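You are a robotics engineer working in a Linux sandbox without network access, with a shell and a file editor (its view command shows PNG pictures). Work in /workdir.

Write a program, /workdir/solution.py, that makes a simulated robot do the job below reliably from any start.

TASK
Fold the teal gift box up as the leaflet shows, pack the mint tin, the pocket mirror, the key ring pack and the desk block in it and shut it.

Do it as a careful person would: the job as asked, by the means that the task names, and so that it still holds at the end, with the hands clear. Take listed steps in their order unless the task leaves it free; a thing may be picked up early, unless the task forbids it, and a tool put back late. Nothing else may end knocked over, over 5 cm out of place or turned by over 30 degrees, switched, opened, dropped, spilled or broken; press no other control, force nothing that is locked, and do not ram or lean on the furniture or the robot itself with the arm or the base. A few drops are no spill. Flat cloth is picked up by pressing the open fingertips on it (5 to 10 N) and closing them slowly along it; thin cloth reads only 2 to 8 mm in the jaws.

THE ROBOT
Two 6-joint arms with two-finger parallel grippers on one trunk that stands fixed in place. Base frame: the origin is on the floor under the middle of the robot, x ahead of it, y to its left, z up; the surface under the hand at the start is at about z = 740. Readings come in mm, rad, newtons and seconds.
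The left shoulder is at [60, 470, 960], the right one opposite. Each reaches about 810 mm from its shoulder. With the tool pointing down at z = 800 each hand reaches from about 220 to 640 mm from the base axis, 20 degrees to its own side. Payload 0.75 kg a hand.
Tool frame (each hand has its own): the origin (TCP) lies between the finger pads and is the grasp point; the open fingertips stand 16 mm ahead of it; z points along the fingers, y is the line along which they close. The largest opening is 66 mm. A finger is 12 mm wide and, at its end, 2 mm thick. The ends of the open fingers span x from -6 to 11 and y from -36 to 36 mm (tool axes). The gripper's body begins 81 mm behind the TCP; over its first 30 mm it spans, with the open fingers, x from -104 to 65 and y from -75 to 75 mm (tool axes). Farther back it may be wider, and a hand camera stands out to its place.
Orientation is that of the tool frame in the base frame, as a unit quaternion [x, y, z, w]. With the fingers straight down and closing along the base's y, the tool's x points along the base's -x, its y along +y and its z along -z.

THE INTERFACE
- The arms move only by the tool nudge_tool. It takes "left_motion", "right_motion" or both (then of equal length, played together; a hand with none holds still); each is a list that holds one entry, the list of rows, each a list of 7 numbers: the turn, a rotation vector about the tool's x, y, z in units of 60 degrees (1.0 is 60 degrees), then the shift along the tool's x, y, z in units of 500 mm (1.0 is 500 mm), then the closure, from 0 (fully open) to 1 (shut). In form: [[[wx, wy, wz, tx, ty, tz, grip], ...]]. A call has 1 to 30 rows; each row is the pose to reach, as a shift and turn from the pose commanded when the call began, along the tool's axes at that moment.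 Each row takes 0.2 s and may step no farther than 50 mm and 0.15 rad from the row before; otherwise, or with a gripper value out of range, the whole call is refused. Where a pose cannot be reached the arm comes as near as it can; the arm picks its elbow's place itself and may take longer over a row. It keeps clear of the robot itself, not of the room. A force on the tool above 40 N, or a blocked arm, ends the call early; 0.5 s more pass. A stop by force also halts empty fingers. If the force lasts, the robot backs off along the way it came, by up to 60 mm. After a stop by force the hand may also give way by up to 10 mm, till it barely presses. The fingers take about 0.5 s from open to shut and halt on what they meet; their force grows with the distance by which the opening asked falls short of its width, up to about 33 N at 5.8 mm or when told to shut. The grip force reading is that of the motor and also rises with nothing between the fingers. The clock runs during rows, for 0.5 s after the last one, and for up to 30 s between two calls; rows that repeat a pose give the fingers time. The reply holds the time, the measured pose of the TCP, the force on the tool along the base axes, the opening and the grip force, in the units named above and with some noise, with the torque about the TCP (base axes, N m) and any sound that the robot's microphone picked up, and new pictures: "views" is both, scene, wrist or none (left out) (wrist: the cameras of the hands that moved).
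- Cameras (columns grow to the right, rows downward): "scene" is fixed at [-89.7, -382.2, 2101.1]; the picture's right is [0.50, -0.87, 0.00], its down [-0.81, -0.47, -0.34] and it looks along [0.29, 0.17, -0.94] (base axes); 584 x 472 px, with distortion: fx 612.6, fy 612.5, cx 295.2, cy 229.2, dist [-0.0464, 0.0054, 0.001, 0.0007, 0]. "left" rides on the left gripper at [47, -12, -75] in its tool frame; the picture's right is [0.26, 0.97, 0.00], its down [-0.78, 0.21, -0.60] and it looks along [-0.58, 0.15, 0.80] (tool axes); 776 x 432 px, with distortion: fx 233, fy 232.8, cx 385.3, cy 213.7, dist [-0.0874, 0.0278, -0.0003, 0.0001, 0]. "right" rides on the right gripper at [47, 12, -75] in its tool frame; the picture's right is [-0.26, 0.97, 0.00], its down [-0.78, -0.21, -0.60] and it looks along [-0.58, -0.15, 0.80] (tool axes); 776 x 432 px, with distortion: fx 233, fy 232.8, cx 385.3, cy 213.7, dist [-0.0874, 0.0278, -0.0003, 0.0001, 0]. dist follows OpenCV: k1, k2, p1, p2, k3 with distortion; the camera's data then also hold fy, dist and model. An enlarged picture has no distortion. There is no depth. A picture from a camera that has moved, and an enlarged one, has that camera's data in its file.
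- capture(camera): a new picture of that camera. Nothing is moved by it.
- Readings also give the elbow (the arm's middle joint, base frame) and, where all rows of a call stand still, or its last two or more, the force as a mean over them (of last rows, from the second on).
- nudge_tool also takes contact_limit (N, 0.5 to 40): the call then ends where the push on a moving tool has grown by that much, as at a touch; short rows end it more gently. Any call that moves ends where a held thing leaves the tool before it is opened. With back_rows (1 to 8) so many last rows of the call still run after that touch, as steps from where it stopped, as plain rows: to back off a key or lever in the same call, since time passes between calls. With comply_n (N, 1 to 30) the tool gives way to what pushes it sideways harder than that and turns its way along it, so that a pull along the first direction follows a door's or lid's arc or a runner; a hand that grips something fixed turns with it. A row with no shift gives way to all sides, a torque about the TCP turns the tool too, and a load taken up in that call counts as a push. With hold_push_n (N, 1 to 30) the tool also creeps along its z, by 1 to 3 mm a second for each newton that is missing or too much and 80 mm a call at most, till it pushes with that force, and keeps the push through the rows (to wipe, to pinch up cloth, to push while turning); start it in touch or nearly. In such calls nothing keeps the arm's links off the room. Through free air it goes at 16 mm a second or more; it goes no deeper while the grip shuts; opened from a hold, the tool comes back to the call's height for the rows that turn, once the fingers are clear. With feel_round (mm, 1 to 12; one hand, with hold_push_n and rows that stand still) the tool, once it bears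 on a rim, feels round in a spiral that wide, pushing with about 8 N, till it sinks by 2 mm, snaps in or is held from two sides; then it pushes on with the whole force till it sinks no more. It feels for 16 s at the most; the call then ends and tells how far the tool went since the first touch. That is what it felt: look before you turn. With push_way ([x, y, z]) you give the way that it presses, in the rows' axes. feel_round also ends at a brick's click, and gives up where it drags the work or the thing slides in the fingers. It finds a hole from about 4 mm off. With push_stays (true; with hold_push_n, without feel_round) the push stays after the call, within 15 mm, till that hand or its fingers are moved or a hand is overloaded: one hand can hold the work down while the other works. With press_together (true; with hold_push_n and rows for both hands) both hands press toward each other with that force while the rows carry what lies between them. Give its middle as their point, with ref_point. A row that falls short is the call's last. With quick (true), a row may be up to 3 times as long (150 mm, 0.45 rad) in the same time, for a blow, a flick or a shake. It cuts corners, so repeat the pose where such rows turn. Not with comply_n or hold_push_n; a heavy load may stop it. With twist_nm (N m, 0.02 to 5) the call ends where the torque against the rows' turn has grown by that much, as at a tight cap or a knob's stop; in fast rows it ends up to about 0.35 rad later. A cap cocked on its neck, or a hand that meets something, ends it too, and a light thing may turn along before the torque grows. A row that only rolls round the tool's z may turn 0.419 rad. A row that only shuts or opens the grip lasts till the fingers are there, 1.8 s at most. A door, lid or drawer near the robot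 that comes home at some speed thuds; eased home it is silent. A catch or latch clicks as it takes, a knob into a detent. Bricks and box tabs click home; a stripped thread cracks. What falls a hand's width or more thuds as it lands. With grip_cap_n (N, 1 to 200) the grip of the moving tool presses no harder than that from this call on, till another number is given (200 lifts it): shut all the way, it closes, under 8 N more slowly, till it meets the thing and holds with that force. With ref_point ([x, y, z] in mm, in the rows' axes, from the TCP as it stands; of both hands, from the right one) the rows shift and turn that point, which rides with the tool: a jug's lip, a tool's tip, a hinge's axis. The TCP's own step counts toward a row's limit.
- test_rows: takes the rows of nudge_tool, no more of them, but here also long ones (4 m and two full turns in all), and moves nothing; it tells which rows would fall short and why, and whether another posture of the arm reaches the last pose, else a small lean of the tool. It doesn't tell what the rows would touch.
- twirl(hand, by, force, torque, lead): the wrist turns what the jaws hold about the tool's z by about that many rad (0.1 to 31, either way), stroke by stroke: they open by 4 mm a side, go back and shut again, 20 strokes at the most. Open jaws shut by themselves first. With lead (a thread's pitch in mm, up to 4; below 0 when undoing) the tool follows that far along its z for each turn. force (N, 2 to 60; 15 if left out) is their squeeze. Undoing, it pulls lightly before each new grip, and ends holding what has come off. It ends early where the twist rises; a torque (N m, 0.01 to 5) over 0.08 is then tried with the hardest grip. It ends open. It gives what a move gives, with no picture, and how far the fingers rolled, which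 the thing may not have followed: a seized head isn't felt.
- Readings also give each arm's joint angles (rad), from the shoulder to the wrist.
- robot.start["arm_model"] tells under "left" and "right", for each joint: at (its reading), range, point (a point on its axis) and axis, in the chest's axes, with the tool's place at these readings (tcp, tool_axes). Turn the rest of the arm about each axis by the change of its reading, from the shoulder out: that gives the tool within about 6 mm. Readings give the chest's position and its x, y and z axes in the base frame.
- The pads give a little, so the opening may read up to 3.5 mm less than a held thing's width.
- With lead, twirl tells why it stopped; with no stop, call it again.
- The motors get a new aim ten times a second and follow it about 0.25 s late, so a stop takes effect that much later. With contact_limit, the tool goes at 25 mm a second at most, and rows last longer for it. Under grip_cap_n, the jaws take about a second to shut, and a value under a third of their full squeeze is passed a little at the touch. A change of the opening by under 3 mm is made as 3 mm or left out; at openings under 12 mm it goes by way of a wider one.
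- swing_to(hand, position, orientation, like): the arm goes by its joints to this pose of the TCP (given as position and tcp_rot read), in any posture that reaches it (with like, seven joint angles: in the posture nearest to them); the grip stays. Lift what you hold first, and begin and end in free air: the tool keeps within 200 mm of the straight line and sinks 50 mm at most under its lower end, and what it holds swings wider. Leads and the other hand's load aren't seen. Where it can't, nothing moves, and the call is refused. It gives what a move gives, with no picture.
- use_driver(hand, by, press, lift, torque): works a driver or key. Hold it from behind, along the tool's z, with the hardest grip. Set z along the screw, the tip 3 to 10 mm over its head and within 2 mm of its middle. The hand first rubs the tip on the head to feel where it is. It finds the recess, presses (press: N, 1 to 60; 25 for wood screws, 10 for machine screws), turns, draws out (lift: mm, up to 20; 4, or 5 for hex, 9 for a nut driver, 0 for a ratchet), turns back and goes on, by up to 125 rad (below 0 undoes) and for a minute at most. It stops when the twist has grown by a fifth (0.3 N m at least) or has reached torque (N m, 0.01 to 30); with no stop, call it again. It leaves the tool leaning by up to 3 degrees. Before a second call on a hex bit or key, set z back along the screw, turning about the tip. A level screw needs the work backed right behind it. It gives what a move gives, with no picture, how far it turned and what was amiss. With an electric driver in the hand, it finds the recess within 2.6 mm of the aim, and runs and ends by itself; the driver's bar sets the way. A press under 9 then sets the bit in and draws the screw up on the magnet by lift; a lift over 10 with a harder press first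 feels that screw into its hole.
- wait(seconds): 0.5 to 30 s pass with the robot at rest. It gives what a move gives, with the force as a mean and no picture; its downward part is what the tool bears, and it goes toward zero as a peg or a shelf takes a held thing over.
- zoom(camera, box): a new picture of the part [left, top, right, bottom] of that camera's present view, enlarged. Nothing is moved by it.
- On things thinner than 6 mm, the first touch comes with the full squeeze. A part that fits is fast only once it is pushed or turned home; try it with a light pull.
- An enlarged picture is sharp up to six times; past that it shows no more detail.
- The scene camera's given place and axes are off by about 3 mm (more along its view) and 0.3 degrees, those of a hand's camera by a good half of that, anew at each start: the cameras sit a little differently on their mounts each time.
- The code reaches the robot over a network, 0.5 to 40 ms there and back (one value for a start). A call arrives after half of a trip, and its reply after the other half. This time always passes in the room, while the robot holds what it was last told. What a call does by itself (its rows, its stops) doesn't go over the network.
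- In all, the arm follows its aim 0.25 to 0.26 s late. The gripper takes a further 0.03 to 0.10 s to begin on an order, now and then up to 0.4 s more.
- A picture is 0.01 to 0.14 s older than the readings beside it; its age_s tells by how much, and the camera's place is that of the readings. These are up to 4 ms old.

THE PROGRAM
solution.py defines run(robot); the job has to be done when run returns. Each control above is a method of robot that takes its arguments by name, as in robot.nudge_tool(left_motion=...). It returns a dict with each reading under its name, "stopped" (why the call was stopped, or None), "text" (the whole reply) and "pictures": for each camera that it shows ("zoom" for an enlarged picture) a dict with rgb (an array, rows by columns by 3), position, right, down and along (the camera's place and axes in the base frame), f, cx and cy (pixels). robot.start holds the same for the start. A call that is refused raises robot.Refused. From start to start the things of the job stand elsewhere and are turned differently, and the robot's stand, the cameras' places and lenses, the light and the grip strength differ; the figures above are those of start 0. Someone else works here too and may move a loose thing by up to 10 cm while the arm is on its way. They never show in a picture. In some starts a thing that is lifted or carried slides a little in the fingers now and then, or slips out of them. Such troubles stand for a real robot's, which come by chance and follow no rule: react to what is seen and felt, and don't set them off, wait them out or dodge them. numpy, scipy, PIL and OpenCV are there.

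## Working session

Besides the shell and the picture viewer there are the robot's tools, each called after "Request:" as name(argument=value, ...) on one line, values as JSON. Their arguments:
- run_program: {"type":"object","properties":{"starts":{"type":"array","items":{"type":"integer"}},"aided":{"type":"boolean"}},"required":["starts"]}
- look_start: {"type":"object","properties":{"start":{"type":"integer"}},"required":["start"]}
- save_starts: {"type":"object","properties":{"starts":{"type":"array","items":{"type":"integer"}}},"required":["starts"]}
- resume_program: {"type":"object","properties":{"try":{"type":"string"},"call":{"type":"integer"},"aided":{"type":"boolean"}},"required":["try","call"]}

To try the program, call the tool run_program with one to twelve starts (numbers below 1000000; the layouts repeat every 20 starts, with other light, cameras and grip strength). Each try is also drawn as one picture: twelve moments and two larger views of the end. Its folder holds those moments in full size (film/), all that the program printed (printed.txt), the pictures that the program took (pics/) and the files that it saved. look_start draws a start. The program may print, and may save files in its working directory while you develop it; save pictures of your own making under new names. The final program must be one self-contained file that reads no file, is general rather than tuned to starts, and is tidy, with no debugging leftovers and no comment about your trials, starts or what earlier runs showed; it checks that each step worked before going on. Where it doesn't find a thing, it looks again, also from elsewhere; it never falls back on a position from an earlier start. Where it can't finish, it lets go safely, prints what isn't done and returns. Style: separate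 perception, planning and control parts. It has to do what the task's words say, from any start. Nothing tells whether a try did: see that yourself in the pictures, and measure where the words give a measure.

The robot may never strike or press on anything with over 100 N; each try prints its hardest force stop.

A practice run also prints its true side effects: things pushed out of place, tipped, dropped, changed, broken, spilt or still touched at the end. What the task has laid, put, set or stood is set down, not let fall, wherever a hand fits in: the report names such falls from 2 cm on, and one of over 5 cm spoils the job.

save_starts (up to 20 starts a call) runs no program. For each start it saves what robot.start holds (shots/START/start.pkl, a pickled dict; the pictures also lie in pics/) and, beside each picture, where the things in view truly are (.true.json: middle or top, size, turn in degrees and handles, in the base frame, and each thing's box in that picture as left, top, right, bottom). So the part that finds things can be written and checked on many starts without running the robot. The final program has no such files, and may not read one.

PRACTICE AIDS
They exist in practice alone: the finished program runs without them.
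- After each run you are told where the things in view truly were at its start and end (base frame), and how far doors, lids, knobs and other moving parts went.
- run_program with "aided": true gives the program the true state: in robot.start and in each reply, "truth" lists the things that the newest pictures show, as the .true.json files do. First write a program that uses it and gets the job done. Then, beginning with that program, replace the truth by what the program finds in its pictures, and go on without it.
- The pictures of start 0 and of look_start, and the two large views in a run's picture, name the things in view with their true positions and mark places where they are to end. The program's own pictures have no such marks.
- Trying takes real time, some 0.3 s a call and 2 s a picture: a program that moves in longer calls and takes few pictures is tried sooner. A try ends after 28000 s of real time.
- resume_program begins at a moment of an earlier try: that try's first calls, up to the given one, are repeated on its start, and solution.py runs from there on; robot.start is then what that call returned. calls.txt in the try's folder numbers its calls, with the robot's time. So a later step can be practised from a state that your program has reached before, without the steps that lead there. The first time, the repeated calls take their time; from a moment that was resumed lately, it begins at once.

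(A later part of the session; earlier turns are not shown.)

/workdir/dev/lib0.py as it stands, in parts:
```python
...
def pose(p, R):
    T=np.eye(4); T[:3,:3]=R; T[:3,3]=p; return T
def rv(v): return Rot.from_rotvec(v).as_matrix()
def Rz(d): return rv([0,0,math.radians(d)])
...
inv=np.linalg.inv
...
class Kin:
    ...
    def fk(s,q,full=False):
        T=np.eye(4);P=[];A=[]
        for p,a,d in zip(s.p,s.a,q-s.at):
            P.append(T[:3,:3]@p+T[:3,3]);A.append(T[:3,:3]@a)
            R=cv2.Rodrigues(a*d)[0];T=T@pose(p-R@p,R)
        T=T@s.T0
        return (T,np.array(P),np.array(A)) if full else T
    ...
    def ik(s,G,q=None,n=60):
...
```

Request:
run_program(starts=[14,10,0], aided=true)

```text
start 14: the program ran to its end; ended at 28 s after 15 calls; force stops 0; side effects: none; picture: runs/007_start14/film.png
truly, at the start (base frame, mm): teal gift box middle [384.0, -36.0, 741.0], turned -177.0 degrees; mint tin middle [348.0, 310.0, 752.0], turned -87.0 degrees; teal gift box inside top [384.0, -37.0, 743.0], turned -177.0 degrees; pocket mirror middle [452.0, 230.0, 752.0], turned -70.0 degrees; key ring pack middle [450.0, 312.0, 752.0], turned -93.0 degrees; desk block middle [348.0, 230.0, 752.0], turned -94.0 degrees; teal gift box right side middle [263.0, -41.0, 741.0], turned to 0.0 degrees (shut 90.0, open 0.0); teal gift box right front ear middle [257.0, 86.0, 741.0], turned to -0.0 degrees (shut 90.0, open 0.0); teal gift box front wall middle [379.0, 91.0, 741.0], turned to -0.0 degrees (shut 90.0, open 0.0); teal gift box right back ear middle [269.0, -167.0, 741.0], turned to 0.0 degrees (shut 90.0, open 0.0); order tray middle [400.0, 270.0, 744.0], turned -90.0 degrees; teal gift box wall top middle [377.0,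 119.0, 741.0], turned to -0.0 degrees (shut 90.0, open 0.0); white printed t-shirt middle [486.0, 566.0, 764.0], its own corners (two of the hem, then the upper outer ends) [[479.0, 595.0, 741.0], [467.0, 573.0, 741.0], [509.0, 516.0, 741.0], [405.0, 582.0, 747.0]], the middle of its top edge [547.0, 566.0, 750.0], 23% lying open; teal gift box back wall middle [390.0, -162.0, 741.0], turned to -0.0 degrees (shut 90.0, open 0.0); teal gift box inner wall middle [376.0, 147.0, 741.0], turned to 0.0 degrees (shut 90.0, open 0.0); teal gift box left side middle [506.0, -30.0, 741.0], turned to 0.0 degrees (shut 90.0, open 0.0)
truly, at the end (base frame, mm): teal gift box middle [384.0, -36.0, 741.0], turned -177.0 degrees; mint tin middle [348.0, 310.0, 752.0], turned -87.0 degrees; teal gift box inside top [384.0, -37.0, 743.0], turned -177.0 degrees; pocket mirror middle [452.0, 230.0, 752.0], turned -70.0 degrees; key ring pack middle [450.0, 312.0, 752.0], turned -93.0 degrees; desk block middle [348.0, 230.0, 752.0], turned -94.0 degrees; teal gift box back wall middle [390.0, -162.0, 741.0], turned to -0.0 degrees (shut 90.0, open 0.0); teal gift box right side middle [263.0, -41.0, 741.0], turned to 0.0 degrees (shut 90.0, open 0.0); teal gift box left side middle [506.0, -30.0, 741.0], turned to 0.0 degrees (shut 90.0, open 0.0); teal gift box front wall middle [379.0, 91.0, 741.0], turned to -0.0 degrees (shut 90.0, open 0.0); teal gift box right back ear middle [269.0, -167.0, 741.0], turned to 0.0 degrees (shut 90.0, open 0.0); teal gift box left back ear middle [511.0, -156.0, 741.0], turned to 0.0 degrees (shut 90.0, open 0.0); teal gift box wall top middle [377.0, 119.0, 741.0], turned to -0.0 degrees (shut 90.0, open 0.0); teal gift box right front ear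 middle [257.0, 86.0, 741.0], turned to -0.0 degrees (shut 90.0, open 0.0); teal gift box left front ear middle [500.0, 97.0, 741.0], turned to -0.0 degrees (shut 90.0, open 0.0); teal gift box inner wall middle [376.0, 147.0, 741.0], turned to 0.0 degrees (shut 90.0, open 0.0)
truly, parts that move: teal gift box right side turns from 90 (shut) to 0 (open) degrees: 0 at the start, 0 to 0 on the way, 0 at the end; teal gift box right front ear turns from 90 (shut) to 0 (open) degrees: -0 at the start, -0 to -0 on the way, -0 at the end; teal gift box front wall turns from 90 (shut) to 0 (open) degrees: -0 at the start, -0 to -0 on the way, -0 at the end; teal gift box right back ear turns from 90 (shut) to 0 (open) degrees: 0 at the start, 0 to 0 on the way, 0 at the end; teal gift box wall top turns from 90 (shut) to 0 (open) degrees: -0 at the start, -0 to -0 on the way, -0 at the end; teal gift box back wall turns from 90 (shut) to 0 (open) degrees: -0 at the start, -0 to -0 on the way, -0 at the end; teal gift box inner wall turns from 90 (shut) to 0 (open) degrees: 0 at the start, 0 to 0 on the way, 0 at the end; teal gift box left side turns from 90 (shut) to 0 (open) degrees: 0 at the start, 0 to 0 on the way, 0 at the end
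 right t 2.5 pos [382.2 -37.3 960.4] err [-0.3  -1.43  4.4 ] rot [ 0.11  0.23 -0.48] F [-2.9, -3.3, -0.8] w 65.9 0.1
 right t 3.6 pos [383.8 -34.2 863.2] err [1.3  1.67 7.2 ] rot [ 0.58 -0.21 -0.36] F [0.1, 0.0, 1.6] w 65.9 0.0
 right t 6.6 pos [382.6 -33.6 859. ] err [ 2.73 -0.1   3.  ] rot [ 0.65 -0.15 -0.73] F [-1.0, -1.1, 1.3] w 65.9 0.1
 right t 7.5 pos [383.1 -32.3 802.9] err [3.23 1.2  6.9 ] rot [ 0.9  -0.22 -0.57] F [0.7, 0.6, 0.5] w 65.9 0.0
 right t 8.9 pos [372.2 -34.8 786.6] err [-0.92 -0.94 -7.9 ] rot [-0.65  0.65 -0.15] F [2.8, 5.0, -3.0] w 65.9 0.0
 right t 10.8 pos [385.5 -32.7 796.4] err [-1.12  0.45  1.9 ] rot [ 0.26 -0.4   0.02] F [-5.0, -5.9, 1.0] w 65.9 0.0
 right t 12.2 pos [378.7 -34.2 786.9] err [-1.17 -0.7  -9.1 ] rot [-0.59  1.04  0.16] F [4.1, 6.2, -2.3] w 65.9 0.0
 right t 13.6 pos [380.9 -28.  797. ] err [ 1.37 -1.02  3.56] rot [ 4.71  0.32 -0.22] F [-4.1, -6.7, 1.2] w 65.9 0.2
 right t 15.5 pos [377.4 -41.8 787.5] err [-2.84 -1.31 -8.06] rot [3.9  0.69 0.7 ] F [4.0, 4.5, -2.5] w 65.9 0.0
 right t 18.5 pos [382.2 -44.2 857.3] err [-0.3  -8.33  1.3 ] rot [4.47 0.23 0.1 ] F [-4.1, -5.2, 1.0] w 65.9 0.2
 right t 21.4 pos [382.  -39.1 800.8] err [ 1.87 -0.6   4.8 ] rot [4.94 0.05 0.16] F [-1.9, -1.5, 1.0] w 65.9 0.0
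 right t 22.8 pos [380.    6.3 800.5] err [ -3.74 -15.48   6.  ] rot [ 5.25 -6.27  0.45] F [-5.7, -5.8, 0.2] w 65.9 0.1
 right t 24.7 pos [ 376.8 -104.7  783.7] err [  0.28  -5.93 -10.8 ] rot [ 4.26 -0.07 -0.48] F [3.3, 3.6, -2.6] w 65.9 0.0
 right t 27.7 pos [376.8 -54.8 956.9] err [ -5.7  -18.93   0.9 ] rot [ 4.94 -0.56 -0.13] F [-3.9, -5.0, -0.3] w 65.9 0.0

start 10: the program ran to its end; ended at 28 s after 15 calls; force stops 0; side effects: none; picture: runs/007_start10/film.png
truly, at the start (base frame, mm): teal gift box middle [406.0, -191.0, 741.0], turned 162.0 degrees; mint tin middle [429.0, 176.0, 752.0], turned -10.0 degrees; teal gift box inside top [405.0, -192.0, 743.0], turned 162.0 degrees; pocket mirror middle [531.0, 258.0, 752.0], turned 7.0 degrees; key ring pack middle [451.0, 276.0, 752.0], turned -16.0 degrees; desk block middle [507.0, 157.0, 752.0], turned -17.0 degrees; teal gift box right side middle [290.0, -153.0, 741.0], turned to 0.0 degrees (shut 90.0, open 0.0); teal gift box right front ear middle [329.0, -32.0, 741.0], turned to -0.0 degrees (shut 90.0, open 0.0); teal gift box front wall middle [445.0, -70.0, 741.0], turned to -0.0 degrees (shut 90.0, open 0.0); teal gift box wall top middle [454.0, -43.0, 741.0], turned to -0.0 degrees (shut 90.0, open 0.0); order tray middle [480.0, 217.0, 744.0], turned -13.0 degrees; teal gift box inner wall middle [462.0, -17.0, 741.0], turned to 0.0 degrees (shut 90.0, open 0.0); teal gift box right back ear middle [251.0, -273.0, 741.0], turned to 0.0 degrees (shut 90.0, open 0.0); teal gift box back wall middle [366.0, -311.0, 741.0], turned to -0.0 degrees (shut 90.0, open 0.0); white printed t-shirt middle [536.0, 465.0, 764.0], its own corners (two of the hem, then the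 upper outer ends) [[529.0, 495.0, 741.0], [517.0, 473.0, 741.0], [560.0, 416.0, 741.0], [456.0, 481.0, 747.0]], the middle of its top edge [597.0, 466.0, 750.0], 23% lying open; teal gift box left side middle [521.0, -228.0, 741.0], turned to 0.0 degrees (shut 90.0, open 0.0)
truly, at the end (base frame, mm): teal gift box middle [406.0, -191.0, 741.0], turned 162.0 degrees; mint tin middle [429.0, 176.0, 752.0], turned -10.0 degrees; teal gift box inside top [405.0, -192.0, 743.0], turned 162.0 degrees; pocket mirror middle [531.0, 258.0, 752.0], turned 7.0 degrees; key ring pack middle [451.0, 276.0, 752.0], turned -16.0 degrees; desk block middle [507.0, 157.0, 752.0], turned -17.0 degrees; teal gift box front wall middle [445.0, -70.0, 741.0], turned to -0.0 degrees (shut 90.0, open 0.0); teal gift box left side middle [521.0, -228.0, 741.0], turned to 0.0 degrees (shut 90.0, open 0.0); teal gift box right side middle [290.0, -153.0, 741.0], turned to 0.0 degrees (shut 90.0, open 0.0); teal gift box back wall middle [366.0, -311.0, 741.0], turned to -0.0 degrees (shut 90.0, open 0.0); teal gift box wall top middle [454.0, -43.0, 741.0], turned to -0.0 degrees (shut 90.0, open 0.0); teal gift box left front ear middle [561.0, -107.0, 741.0], turned to -0.0 degrees (shut 90.0, open 0.0); teal gift box right front ear middle [329.0, -32.0, 741.0], turned to -0.0 degrees (shut 90.0, open 0.0); teal gift box inner wall middle [462.0, -17.0, 741.0], turned to 0.0 degrees (shut 90.0, open 0.0); teal gift box left back ear middle [482.0, -348.0, 741.0], turned to 0.0 degrees (shut 90.0, open 0.0); teal gift box right back ear middle [251.0, -273.0, 741.0], turned to 0.0 degrees (shut 90.0, open 0.0)
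truly, parts that move: teal gift box right side turns from 90 (shut) to 0 (open) degrees: 0 at the start, 0 to 0 on the way, 0 at the end; teal gift box right front ear turns from 90 (shut) to 0 (open) degrees: -0 at the start, -0 to -0 on the way, -0 at the end; teal gift box front wall turns from 90 (shut) to 0 (open) degrees: -0 at the start, -0 to -0 on the way, -0 at the end; teal gift box wall top turns from 90 (shut) to 0 (open) degrees: -0 at the start, -0 to -0 on the way, -0 at the end; teal gift box inner wall turns from 90 (shut) to 0 (open) degrees: 0 at the start, 0 to 0 on the way, 0 at the end; teal gift box right back ear turns from 90 (shut) to 0 (open) degrees: 0 at the start, 0 to 0 on the way, 0 at the end; teal gift box back wall turns from 90 (shut) to 0 (open) degrees: -0 at the start, -0 to -0 on the way, -0 at the end; teal gift box left side turns from 90 (shut) to 0 (open) degrees: 0 at the start, 0 to 0 on the way, 0 at the end
 right t 2.5 pos [ 383.4 -189.8  952.9] err [ 1.02  1.97 -3.1 ] rot [-0.15  0.49  0.28] F [3.8, 4.1, -0.5] w 66.0 0.1
 right t 3.6 pos [ 383.4 -190.   862.5] err [1.02 1.77 6.5 ] rot [ 0.72 -0.58  0.05] F [0.5, 0.1, 0.5] w 66.0 0.1
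 right t 6.5 pos [ 381.7 -188.2  859.2] err [0.93 0.42 3.2 ] rot [ 0.52 -0.33 -0.55] F [-0.2, -0.8, 1.0] w 66.0 0.0
 right t 7.5 pos [ 384.5 -185.6  800.6] err [3.73 3.02 4.6 ] rot [ 0.75 -0.45 -0.14] F [0.0, 0.2, 0.8] w 66.0 0.1
 right t 8.8 pos [ 375.5 -185.9  790.8] err [ 1.16  0.63 -3.7 ] rot [-0.19  0.56 -0.31] F [2.2, 3.0, -2.3] w 66.0 0.0
 right t 10.9 pos [ 385.5 -189.   797.3] err [-1.7   1.71  2.8 ] rot [ 0.28 -0.41  0.01] F [-4.0, -2.4, 0.4] w 66.0 0.1
 right t 12.3 pos [ 381.9 -189.3  791.5] err [ 1.13 -0.68 -4.5 ] rot [ 0.06  0.89 -0.23] F [4.0, 2.8, -1.1] w 66.0 0.2
 right t 13.7 pos [ 382.9 -182.2  795.9] err [0.11 0.21 2.46] rot [ 0.81  0.23 -0.33] F [-2.8, -2.5, 0.4] w 66.0 0.1
 right t 15.6 pos [ 377.3 -191.7  793. ] err [-1.31  3.58 -2.56] rot [-0.28  0.59  0.53] F [3.1, 1.4, -2.4] w 66.0 0.0
 right t 18.6 pos [ 381.7 -193.   857.7] err [-0.68 -1.23  1.7 ] rot [ 0.42 -0.3   0.39] F [-3.2, -2.6, 0.5] w 66.0 0.1
 right t 21.5 pos [ 382.6 -191.6  801.5] err [3.37 1.78 5.5 ] rot [ 0.61 -0.26  0.02] F [0.8, 1.1, 2.1] w 66.0 0.0
 right t 22.8 pos [ 401.5 -136.7  797.1] err [-2.7  1.7  2.6] rot [-0.06 -0.28  0.26] F [-4.0, -2.5, 0.9] w 66.0 0.1
 right t 24.8 pos [ 364.9 -232.7  792.7] err [10.64 15.65 -1.8 ] rot [2.45 7.74 0.06] F [3.0, 1.8, -1.2] w 66.0 0.0
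 right t 27.8 pos [ 410.2 -183.   955.5] err [27.82  8.77 -0.5 ] rot [2.71 7.58 0.25] F [-4.5, -2.6, -0.7] w 66.0 0.1

start 0: the program ran to its end; ended at 28 s after 15 calls; force stops 0; side effects: none; picture: runs/007_start0/film.png
truly, at the start (base frame, mm): teal gift box middle [296.0, -215.0, 741.0], turned -175.0 degrees; mint tin middle [404.0, 89.0, 752.0], turned 54.0 degrees; teal gift box inside top [296.0, -217.0, 743.0], turned -175.0 degrees; pocket mirror middle [372.0, 216.0, 752.0], turned 71.0 degrees; key ring pack middle [323.0, 151.0, 752.0], turned 48.0 degrees; desk block middle [453.0, 151.0, 752.0], turned 47.0 degrees; teal gift box front wall middle [285.0, -89.0, 741.0], turned to -0.0 degrees (shut 90.0, open 0.0); teal gift box wall top middle [283.0, -60.0, 741.0], turned to -0.0 degrees (shut 90.0, open 0.0); order tray middle [388.0, 152.0, 744.0], turned 51.0 degrees; teal gift box left front ear middle [406.0, -77.0, 741.0], turned to -0.0 degrees (shut 90.0, open 0.0); teal gift box inner wall middle [280.0, -33.0, 741.0], turned to 0.0 degrees (shut 90.0, open 0.0); teal gift box left side middle [417.0, -204.0, 741.0], turned to 0.0 degrees (shut 90.0, open 0.0); teal gift box right front ear middle [164.0, -99.0, 741.0], turned to -0.0 degrees (shut 90.0, open 0.0); teal gift box right side middle [175.0, -226.0, 741.0], turned to 0.0 degrees (shut 90.0, open 0.0); teal gift box back wall middle [307.0, -341.0, 741.0], turned to -0.0 degrees (shut 90.0, open 0.0); teal gift box left back ear middle [428.0, -330.0, 741.0], turned to 0.0 degrees (shut 90.0, open 0.0)
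truly, at the end (base frame, mm): teal gift box middle [296.0, -215.0, 741.0], turned -175.0 degrees; mint tin middle [404.0, 89.0, 752.0], turned 54.0 degrees; teal gift box inside top [296.0, -217.0, 743.0], turned -175.0 degrees; pocket mirror middle [372.0, 216.0, 752.0], turned 71.0 degrees; key ring pack middle [323.0, 151.0, 752.0], turned 48.0 degrees; desk block middle [453.0, 151.0, 752.0], turned 47.0 degrees; teal gift box left side middle [417.0, -204.0, 741.0], turned to 0.0 degrees (shut 90.0, open 0.0); teal gift box left back ear middle [428.0, -330.0, 741.0], turned to 0.0 degrees (shut 90.0, open 0.0); teal gift box left front ear middle [406.0, -77.0, 741.0], turned to -0.0 degrees (shut 90.0, open 0.0); teal gift box back wall middle [307.0, -341.0, 741.0], turned to -0.0 degrees (shut 90.0, open 0.0); teal gift box front wall middle [285.0, -89.0, 741.0], turned to -0.0 degrees (shut 90.0, open 0.0); white printed t-shirt middle [436.0, 415.0, 764.0], its own corners (two of the hem, then the upper outer ends) [[429.0, 445.0, 741.0], [417.0, 423.0, 741.0], [460.0, 366.0, 741.0], [356.0, 431.0, 747.0]], the middle of its top edge [497.0, 416.0, 750.0], 23% lying open; teal gift box wall top middle [283.0, -60.0, 741.0], turned to -0.0 degrees (shut 90.0, open 0.0); teal gift box inner wall middle [280.0, -33.0, 741.0], turned to 0.0 degrees (shut 90.0, open 0.0); teal gift box right side middle [175.0, -226.0, 741.0], turned to 0.0 degrees (shut 90.0, open 0.0); teal gift box right back ear middle [186.0, -351.0, 741.0], turned to 0.0 degrees (shut 90.0, open 0.0)
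truly, parts that move: teal gift box front wall turns from 90 (shut) to 0 (open) degrees: -0 at the start, -0 to -0 on the way, -0 at the end; teal gift box wall top turns from 90 (shut) to 0 (open) degrees: -0 at the start, -0 to -0 on the way, -0 at the end; teal gift box left front ear turns from 90 (shut) to 0 (open) degrees: -0 at the start, -0 to -0 on the way, -0 at the end; teal gift box inner wall turns from 90 (shut) to 0 (open) degrees: 0 at the start, 0 to 0 on the way, 0 at the end; teal gift box left side turns from 90 (shut) to 0 (open) degrees: 0 at the start, 0 to 0 on the way, 0 at the end; teal gift box right front ear turns from 90 (shut) to 0 (open) degrees: -0 at the start, -0 to -0 on the way, -0 at the end; teal gift box right side turns from 90 (shut) to 0 (open) degrees: 0 at the start, 0 to 0 on the way, 0 at the end; teal gift box back wall turns from 90 (shut) to 0 (open) degrees: -0 at the start, -0 to -0 on the way, -0 at the end
 right t 3.2 pos [ 384.3 -212.5  954. ] err [ 1.81  2.28 -2.  ] rot [-0.25  0.45 -0.53] F [4.1, 1.9, -0.1] w 66.0 0.1
 right t 4.3 pos [ 384.8 -212.8  860.1] err [2.31 1.98 4.1 ] rot [ 0.59 -0.43 -0.53] F [1.7, 0.8, 1.3] w 66.0 0.1
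 right t 7.3 pos [ 382.  -212.3  858.5] err [2.22 0.21 2.5 ] rot [ 0.41 -0.06 -0.95] F [-0.1, -0.5, 0.5] w 66.0 0.1
 right t 8.2 pos [ 382.4 -209.3  801.8] err [2.62 3.21 5.8 ] rot [ 0.58 -0.38 -0.54] F [0.0, 0.1, 1.8] w 66.0 0.0
 right t 9.6 pos [ 374.4 -212.4  792. ] err [ 1.35  0.7  -2.5 ] rot [-0.23  0.81 -0.39] F [1.9, 2.4, -2.1] w 66.0 0.1
 right t 11.5 pos [ 385.4 -211.1  797.2] err [-1.12  0.82  2.7 ] rot [ 0.3  -0.14  0.08] F [-2.5, -3.2, 0.8] w 66.0 0.0
 right t 12.9 pos [ 380.3 -211.7  791.9] err [ 0.52  0.81 -4.1 ] rot [ 0.11  1.3  -0.06] F [4.1, 2.6, -1.2] w 66.0 0.0
 right t 14.2 pos [ 378.2 -205.8  795.9] err [-1.01  0.21  2.46] rot [ 0.73  0.21 -0.06] F [-3.3, -2.9, 0.8] w 66.0 0.2
 right t 16.1 pos [ 379.5 -217.2  791.8] err [-0.89  2.28 -3.76] rot [0.01 0.32 0.3 ] F [2.9, 1.1, -1.9] w 66.0 0.0
 right t 19.1 pos [ 380.7 -217.   857.3] err [-1.79 -2.22  1.3 ] rot [ 0.46 -0.09  0.04] F [-3.0, -3.8, 0.5] w 66.0 0.1
 right t 22.0 pos [ 383.4 -214.4  800.6] err [3.18 3.09 4.6 ] rot [ 0.66 -0.3   0.27] F [0.0, -0.1, 1.5] w 66.0 0.1
 right t 23.4 pos [ 380.9 -156.5  796.4] err [-0.82  0.63  1.9 ] rot [ 0.2  -0.05  0.02] F [-4.2, -3.3, 0.6] w 66.0 0.1
 right t 25.4 pos [ 380.1 -276.1  791.3] err [ 1.39  1.75 -3.2 ] rot [ 0.19  0.83 -0.8 ] F [3.9, 1.3, -2.2] w 66.0 0.1
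 right t 28.3 pos [ 381.1 -217.9  955.6] err [-1.39 -3.12 -0.4 ] rot [ 0.22  0.24 -0.64] F [-3.7, -3.7, -1.0] w 66.0 0.0
```

```bash
cd /workdir
cat > dev/vis0.py <<'E'
TH=2.6
HALF=[(0,-205.6),(36,-205.6),(37.5,-208.5),(69,-208.5),(70.4,-205.6),(90.7,-205.6),(93.8,-158),(93.8,-151.6),(97.8,-151.6),(97.8,-101),None,(99.2,-157.2),(134,-157.2),(144,-136.8),(144,-98),(146.2,-98),(146.2,99.6),(144,99.6),(144,136.8),(134,156.4),(99.2,156.4),None,(92.6,159.2),(105,165),(118,178),(134,204.8),(134,322.8),(93,338.4),(92.6,346),(87,346),(75.6,388),(0,388)]
SLOT=[(34.8,-96.8),(34.8,-92),(71.6,-92),(71.6,-96.8),(34.8,-96.8)]
def outline(step=5):
    P=[];N=[];I=[]
    k=0
    for line in (HALF,SLOT):
        for a,b in zip(line,line[1:]):
            k+=1
            if a is None or b is None: continue
            a,b=np.array(a,float),np.array(b,float);L=np.linalg.norm(b-a)
            if L<8: continue
            n=max(1,int(L/step));d=(b-a)/L
            for t in (np.arange(n)+.5)/n:
                for s in (1,-1):
                    p=a+(b-a)*t;P.append([p[0]*s,p[1],0]);N.append([d[1]*s,-d[0],0]);I.append(k*s)
    return np.array(P),np.array(N),np.array(I)
def campose(pic): return pose(pic['position'],Rot.from_matrix(np.stack([pic['right'],pic['down'],pic['along']],1)).as_matrix())
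def lens(pic,Q):
    z=np.maximum(Q[:,2],1e-3);x=Q[:,0]/z;y=Q[:,1]/z
    if 'dist' in pic:
        k1,k2,p1,p2,k3=pic['dist'];r2=np.minimum(x*x+y*y,6);k=1+k1*r2+k2*r2*r2+k3*r2**3
        x,y=x*k+2*p1*x*y+p2*(r2+2*x*x),y*k+p1*(r2+2*y*y)+2*p2*x*y
    return np.stack([pic['cx']+pic['f']*x,pic['cy']+pic.get('fy',pic['f'])*y],-1)
def tf(T,P): return P@T[:3,:3].T+T[:3,3]
def twist(v,c=np.zeros(3)):
    R=rv(v[3:]);return pose(v[:3]+c-R@c,R)
def fit_flat(pic,X,radii=(40,30,20,12,8,5,4,3,3),draw=None):
    # X: box -> camera
    rgb=cv2.GaussianBlur(pic['rgb'].astype(np.float32),(0,0),0.7)
    r,g,bl=rgb[...,0],rgb[...,1],rgb[...,2]
    teal=(g-r)/(g+r+20)
    img=np.dstack([teal,r,g-r])
    P0,N,I=outline();h,w=r.shape
    for rad in radii:
        eye=inv(X)[:3,3]
        P=P0.copy();P[:,2]=np.where(((eye-P0)*N).sum(1)>0,0,TH)
        Q=tf(X,P);u=lens(pic,Q);D=np.cross([0,0,1],N)
        t=lens(pic,tf(X,P+D*.5))-u;n=np.stack([t[:,1],-t[:,0]],1);n/=np.linalg.norm(n,axis=1)[:,None]+1e-9
        n*=np.sign(((lens(pic,tf(X,P+N*.5))-u)*n).sum(1))[:,None]
        s=np.arange(-rad-3,rad+3.01,.5)
        S=(u[:,None]+n[:,None]*s[None,:,None]).astype(np.float32)
        V=cv2.remap(img,S,None,cv2.INTER_LINEAR,borderValue=(0,0,0))
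        tin=V[:,:-12,0];tout=V[:,12:,0];rout=V[:,12:,1]
        G=(V[:,7:-5,1]-V[:,5:-7,1])
        ok=(tin>.13)&(tout<.03)&(rout>60)
        sc=np.where(ok,G,0);k=np.clip(sc.argmax(1),1,sc.shape[1]-2);a=np.arange(len(k))
        g0,g1,g2=G[a,k-1],G[a,k],G[a,k+1]
        d=s[6:-6][k]+.5*np.clip((g0-g2)/(2*(g0-2*g1+g2)-1e-6),-1,1)
        good=(sc[a,k]>6)&(Q[:,2]>20)&(u[:,0]>2)&(u[:,0]<w-3)&(u[:,1]>2)&(u[:,1]<h-3)
        if good.sum()<12: return X,0,9
        c=np.array([0,0,100.])
        J=np.stack([((lens(pic,tf(twist(np.eye(6)[j]*e,c),Q))-u)*n).sum(1)/e for j,e in enumerate([.1]*3+[1e-3]*3)],1)[good];d=d[good]
        x=np.zeros(6);L=np.diag([1/10**2]*3+[1/.1**2]*3)*rad
        for _ in range(6):
            wt=1/(1+((d-J@x)/(rad*.2))**2)**2
            x=np.linalg.solve(J.T@(J*wt[:,None])+L,J.T@(wt*d))
        X=twist(x,c)@X
    res=d-J@x
    if draw is not None:
        im=pic['rgb'].copy()
        for p in lens(pic,tf(X,P))[Q[:,2]>20]: cv2.circle(im,tuple(map(int,np.clip(p,-1e4,1e4))),1,(255,0,0),-1)
        for p in u[good]: cv2.circle(im,tuple(map(int,p)),1,(255,255,0),-1)
        draw.append(im)
    fit_flat.info=(I[good],res,Q[good,2]/pic['f'],np.linalg.inv(J.T@(J*wt[:,None])/.4**2+L))
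    return X,good.sum(),np.median(np.abs(res))
E
cat > dev/t1.py <<'E'
exec(open('/workdir/dev/lib0.py').read());exec(open('/workdir/dev/vis0.py').read())
D=[];RES={}
for s,c,yaw in ((14,(384,-36),-177.4),(10,(406,-191),162),(0,(296,-215),-175)):
    B=pose([*c,740],Rz(yaw))
    for l in pickle.load(open(f'/workdir/runs/007_start{s}/log.pkl','rb')):
        if 'right' not in l.get('pictures',{}): continue
        pic=l['pictures']['right'];C=campose(pic);M=pose(l['right_position'],Rot.from_quat(l['right_tcp_rot']).as_matrix())
        X,n,e=fit_flat(pic,inv(C)@B,draw=D)
        T=B@inv(X)@inv(C)@M
        for i,r,sc in zip(*fit_flat.info[:3]): RES.setdefault(abs(i),[]).append(r*sc)
        print(s,n,'%.2f'%e,'dp',T[:3,3]-M[:3,3],'dr',np.degrees(Rot.from_matrix(T[:3,:3]@M[:3,:3].T).as_rotvec()),'q',np.array(l['right_joint angles'])[Kin.J])
print({int(k):(len(v),round(float(np.median(v)),2)) for k,v in sorted(RES.items())})
cv2.imwrite('/workdir/pics/m.png',np.vstack([np.hstack(D[i*6:i*6+6:3]) for i in range(4)])[:,:,::-1])
E
python3 dev/t1.py
```

```text
14 208 0.12 dp [-1.31  3.23 -0.77] dr [-0.1  -1.08  1.84] q [0.93 0.7  0.83 0.   1.6  0.89]
14 110 0.10 dp [-0.95  2.8  -0.31] dr [-0.12 -1.02  2.  ] q [0.93 0.76 1.05 0.01 1.32 0.88]
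14 123 0.10 dp [-1.97  2.02 -1.18] dr [ 0.14 -0.96  2.1 ] q [ 0.93  0.76  1.07  0.01  1.3  -0.68]
14 108 0.08 dp [-2.27  1.46 -0.65] dr [ 0.15 -1.07  2.18] q [ 0.93  0.84  1.12  0.01  1.17 -0.68]
14 91 0.09 dp [-3.17  2.69 -1.28] dr [-0.33 -0.52  2.43] q [ 1.08  0.74  1.45 -0.52  0.81 -0.2 ]
14 98 0.11 dp [-1.87  0.93 -1.89] dr [ 0.75 -1.17  1.54] q [ 0.82  1.23  0.44  0.3   1.78 -0.78]
14 101 0.11 dp [-1.7   1.39 -1.07] dr [ 0.24 -0.81  2.09] q [ 0.94  0.88  1.1   0.01  1.18 -0.69]
14 135 0.12 dp [-1.98  1.09 -1.82] dr [ 0.15 -0.43  2.09] q [ 1.01  1.23  0.41 -0.2   1.8  -0.62]
14 91 0.10 dp [-3.37  2.21 -1.62] dr [-0.12 -2.1   1.78] q [ 0.8   0.68  1.59  0.66  0.63 -1.33]
14 101 0.12 dp [-0.89  2.48 -0.85] dr [-0.01 -1.21  2.1 ] q [0.9  0.69 1.2  0.06 1.19 0.83]
14 164 0.09 dp [-0.03  0.78 -0.51] dr [ 0.   -1.13  2.36] q [0.91 0.79 1.23 0.06 1.06 2.4 ]
14 190 0.10 dp [-0.5   1.15 -2.75] dr [ 0.34 -1.02  1.74] q [0.88 1.23 0.39 0.29 1.68 2.38]
14 101 0.07 dp [-1.97  2.7   0.25] dr [-0.61 -0.58  2.48] q [ 0.98  0.57  1.81 -0.65  0.53  3.06]
14 200 0.12 dp [-0.72  3.16 -0.5 ] dr [-0.08 -1.17  1.85] q [0.9  0.56 1.11 0.05 1.41 0.85]
10 200 0.14 dp [0.27 1.6  1.91] dr [ 0.22 -0.28 -0.14] q [0.71 0.28 1.56 0.01 1.31 1.02]
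10 133 0.11 dp [0.65 1.03 1.74] dr [ 0.27 -0.19 -0.17] q [0.71 0.38 1.73 0.   1.02 1.02]
10 126 0.10 dp [-0.29  1.69  1.32] dr [ 0.57 -0.06 -0.16] q [ 0.72  0.39  1.73  0.    1.02 -0.53]
10 102 0.08 dp [-0.62  1.38  1.46] dr [ 0.6  -0.08  0.01] q [ 0.72  0.51  1.76  0.01  0.86 -0.54]
10 98 0.09 dp [-2.09  3.3   0.93] dr [ 0.59  0.09 -0.23] q [ 0.92  0.48  1.93 -0.66  0.69  0.18]
10 82 0.06 dp [0.   0.62 0.82] dr [ 0.51 -0.11 -0.13] q [ 0.56  0.68  1.52  0.35  1.24 -0.86]
10 102 0.09 dp [-0.9   1.58  1.2 ] dr [0.65 0.03 0.05] q [ 0.71  0.53  1.76  0.01  0.86 -0.55]
10 137 0.12 dp [-0.97  2.23  0.1 ] dr [ 0.53 -0.26 -0.12] q [ 0.81  0.76  1.36 -0.17  1.41 -0.39]
10 93 0.10 dp [-0.47  0.54  1.13] dr [ 0.55 -0.09  0.17] q [ 0.59  0.4   2.09  0.72  0.41 -1.3 ]
10 132 0.13 dp [0.59 1.04 1.26] dr [ 0.33 -0.22 -0.11] q [0.71 0.39 1.74 0.01 1.01 1.01]
10 150 0.11 dp [-0.84 -0.42  0.93] dr [ 0.1  -0.06 -0.01] q [0.71 0.5  1.78 0.01 0.85 2.59]
10 179 0.13 dp [-0.29 -0.6   0.1 ] dr [-0.02 -0.07  0.04] q [0.63 0.81 1.26 0.35 1.35 2.38]
10 133 0.11 dp [-1.12  0.19  0.83] dr [ 0.14 -0.13 -0.09] q [ 0.8   0.38  2.07 -0.47  0.61  3.06]
10 207 0.11 dp [0.67 1.22 1.34] dr [ 0.19 -0.3  -0.16] q [0.64 0.41 1.36 0.12 1.45 0.93]
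0 169 0.13 dp [-3.31  8.99  2.8 ] dr [ 3.13 -2.17  3.1 ] q [0.67 0.24 1.62 0.   1.3  0.59]
0 121 0.12 dp [-3.12  8.83  2.62] dr [ 2.99 -2.27  2.91] q [0.67 0.35 1.79 0.   0.99 0.59]
0 89 0.09 dp [-4.22 10.5   2.57] dr [ 2.91 -2.28  2.77] q [ 0.67  0.35  1.79  0.01  0.99 -0.97]
0 83 0.11 dp [-3.41  9.22  1.11] dr [ 3.41 -2.35  3.  ] q [ 0.68  0.47  1.83  0.01  0.83 -0.98]
0 83 0.09 dp [-13.    13.21   1.17] dr [2.64 0.16 3.75] q [ 0.82  0.38  2.13 -0.76  0.42 -0.16]
0 81 0.07 dp [-3.25  8.84 -5.27] dr [ 4.4  -2.81  2.21] q [ 0.58  0.71  1.46  0.21  1.36 -1.17]
0 82 0.10 dp [-3.21 10.52  0.38] dr [ 3.39 -2.36  2.94] q [ 0.67  0.49  1.83  0.02  0.84 -1.  ]
0 95 0.10 dp [-8.38 11.97 -5.  ] dr [4.03 0.35 3.6 ] q [ 0.84  0.65  1.58 -0.33  1.23 -0.66]
0 78 0.08 dp [ 2.   -0.38 -0.09] dr [ 0.59 -4.59  1.33] q [ 0.47  0.44  2.02  0.72  0.64 -1.76]
0 120 0.14 dp [-3.06  8.97  1.89] dr [ 3.   -2.36  2.93] q [0.67 0.34 1.81 0.01 0.98 0.57]
0 148 0.15 dp [-4.07  8.13  2.28] dr [ 3.02 -2.56  2.97] q [0.67 0.46 1.84 0.01 0.82 2.14]
0 206 0.12 dp [-4.48  7.04 -2.34] dr [ 4.24 -2.51  2.01] q [0.67 0.8  1.3  0.24 1.42 2.07]
0 104 0.17 dp [-16.92  13.67   6.95] dr [ 3.12 -0.03  4.22] q [ 0.67  0.3   2.29 -0.88  0.29  2.98]
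0 170 0.11 dp [-3.19  8.92  2.32] dr [ 3.14 -2.27  3.11] q [0.66 0.21 1.65 0.01 1.28 0.58]
{1: (395, 0.01), 3: (286, 0.01), 5: (169, -0.03), 6: (375, -0.07), 9: (19, -0.81), 12: (153, 0.02), 13: (59, 0.18), 14: (110, 0.16), 16: (1429, -0.0), 18: (147, 0.18), 19: (75, 0.18), 20: (115, -0.05), 23: (32, 0.87), 24: (57, 1.28), 25: (122, 0.64), 26: (487, -0.06), 27: (207, 0.13), 30: (229, 0.04), 31: (475, -0.05), 33: (215, -0.06), 35: (168, 0.02)}
```

View /workdir/pics/m.png

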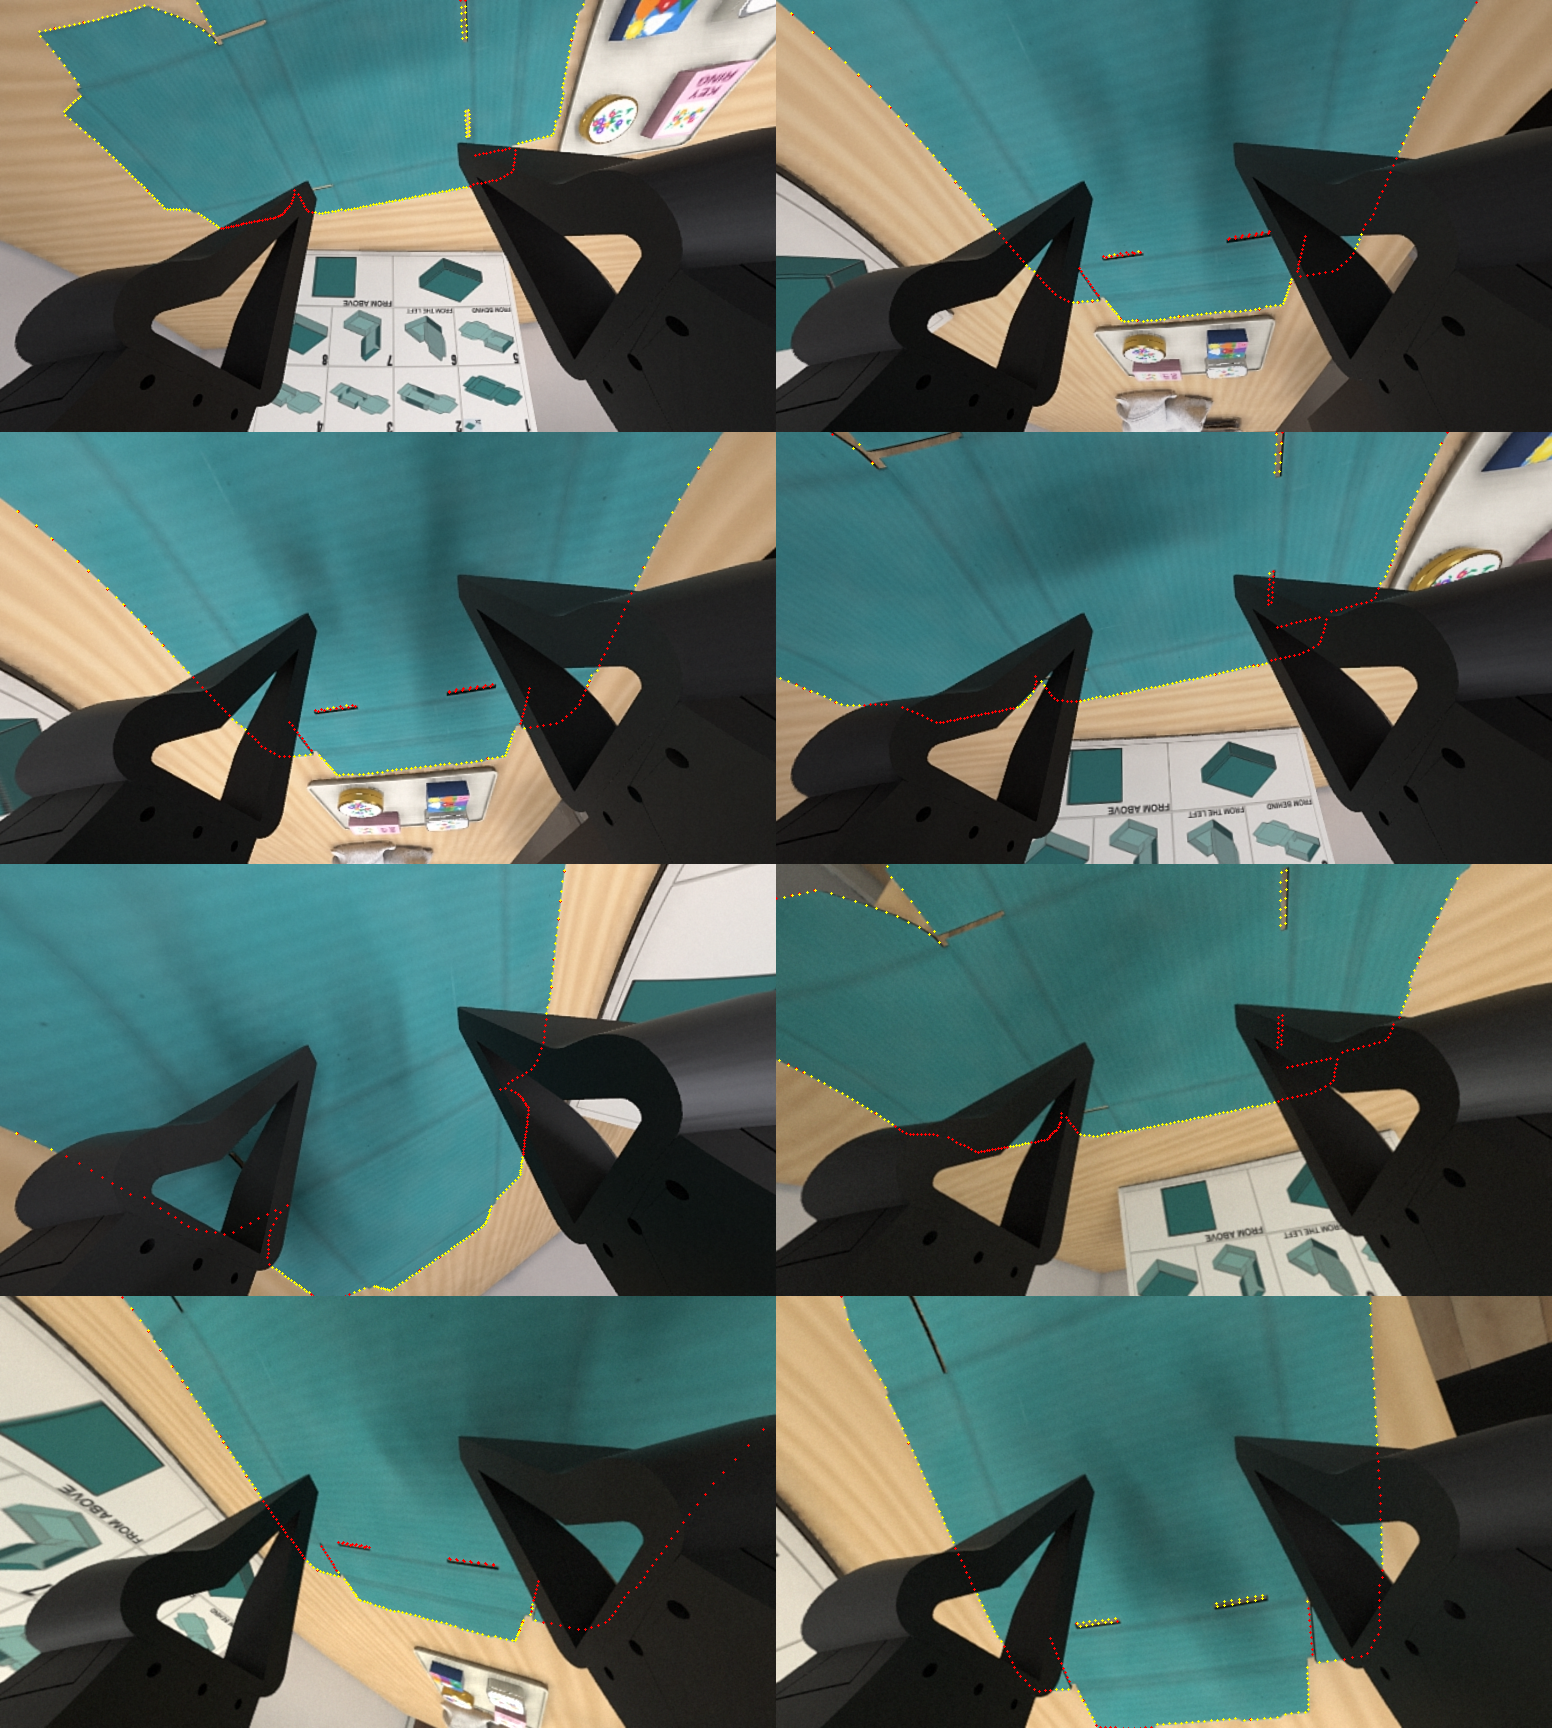

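```bash
cd /workdir; cat > dev/t2.py <<'E'
exec(open('/workdir/dev/lib0.py').read());exec(open('/workdir/dev/vis0.py').read())
from scipy.optimize import least_squares
def grav(K,q):
    T,P,A=K.fk(q,True)
    ms=[(0.8,(P[1]+P[2])/2,2),(0.7,(P[2]+P[4])/2,3),(0.9,P[4]*.55+T[:3,3]*.45-T[:3,0]*8,6)]
    return np.array([sum(A[j]@np.cross(c-P[j],[0,0,-9.81e-3*m]) for m,c,n in ms if j<n) for j in range(6)])
for s,c,yaw in ((14,(384,-36),-177.4),(10,(406,-191),162),(0,(296,-215),-175)):
    B=pose([*c,740],Rz(yaw));st=pickle.load(open(f'/workdir/shots/{s}/start.pkl','rb'))
    K=Kin(st['arm_model']['right'],st['chest position']);O=[]
    for l in pickle.load(open(f'/workdir/runs/007_start{s}/log.pkl','rb')):
        if 'right' not in l.get('pictures',{}): continue
        pic=l['pictures']['right'];C=campose(pic);M=pose(l['right_position'],Rot.from_quat(l['right_tcp_rot']).as_matrix())
        X,n,e=fit_flat(pic,inv(C)@B)
        q=np.array(l['right_joint angles'])[Kin.J]
        q2,_=K.ik(M,q)
        O.append((q2,inv(M)@C,X,np.linalg.cholesky(np.linalg.inv(fit_flat.info[3]+np.diag([.1**2]*3+[.0005**2]*3))).T,grav(K,q),K.fk(q)[:3,3]-M[:3,3]))
    print('fk err',np.abs([o[5] for o in O]).max(0))
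    for useg in (0,1):
        def res(x,raw=False):
            Bx=B@twist(np.r_[x[12:14],0,0,0,x[14]]);R=[]
            for q,Mt,X,Wt,g,_ in O:
                Cm=K.fk(q+x[:6]+useg*x[15:21]*g)@Mt@twist(x[6:12])
                E=inv(Cm)@Bx@inv(X);c=np.array([0,0,100.])
                e=np.r_[tf(E,c[None])[0]-c,Rot.from_matrix(E[:3,:3]).as_rotvec()]
                R.append(e if raw else Wt@e)
            if raw: return np.array(R)
            return np.r_[np.ravel(R),x[:6]/.05,x[6:9]/1.5,x[9:12]/.004,x[12:14]/1,x[14]/.01,x[15:21]/.02]
        x=least_squares(res,np.zeros(21),x_scale=np.r_[[.01]*6,1,1,1,[.01]*3,1,1,.01,[.01]*6]).x
        R=res(x,True)
        print(s,useg,'off',np.degrees(x[:6]),'mount',x[6:9],np.degrees(x[9:12]),'box',x[12:14],np.degrees(x[14]).round(2),'k',np.degrees(x[15:]),'rms',R[:,:3].std(0),np.degrees(R[:,3:].std(0)))
E
python3 dev/t2.py
```

```text
fk err [0.61 0.4  0.62]
14 0 off [ 0.4   1.17 -1.26 -0.74 -0.51 -1.75] mount [ 1.62  1.8  -2.72] [-0.06 -0.05 -0.15] box [-3.05 -3.49] 0.44 k [0. 0. 0. 0. 0. 0.] rms [0.75 1.2  1.35] [0.19 0.13 0.09]
14 1 off [ 0.34 -0.79  0.34 -0.66 -0.61 -1.75] mount [ 1.79  0.27 -0.78] [-0.1  -0.09 -0.17] box [-1.96 -2.21] 0.35 k [-0.    0.15 -0.24  0.32  0.35 -4.52] rms [0.49 0.96 1.24] [0.17 0.14 0.08]
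fk err [0.61 0.64 0.46]
10 0 off [ 0.11  0.46 -0.7   0.19 -0.03  0.41] mount [ 0.45  1.2  -0.97] [-0.22  0.11  0.02] box [-1.7  -2.76] -0.22 k [0. 0. 0. 0. 0. 0.] rms [0.34 0.38 0.35] [0.08 0.13 0.11]
10 1 off [ 0.12  0.48 -0.56  0.18  0.01  0.4 ] mount [ 0.55  1.   -0.45] [-0.21  0.08  0.03] box [-1.67 -2.72] -0.22 k [-0.   -0.02 -0.04  0.36  0.28  1.25] rms [0.39 0.37 0.31] [0.08 0.14 0.1 ]
fk err [0.72 0.7  0.36]
0 0 off [ 1.24  0.22 -0.32  1.18 -3.75 -3.54] mount [ 0.31  1.69 -0.89] [-0.02 -0.05 -0.01] box [-9.14 -7.46] 1.18 k [0. 0. 0. 0. 0. 0.] rms [0.6  0.65 1.99] [0.3  0.24 0.18]
0 1 off [ 1.23 -0.26  0.06  1.2  -3.77 -3.64] mount [ 0.44  1.13 -0.08] [-0.05 -0.08 -0.04] box [-8.15 -6.51] 1.26 k [ 0.    0.03 -0.02  0.81  0.    0.42] rms [0.63 0.69 1.98] [0.31 0.23 0.18]
```

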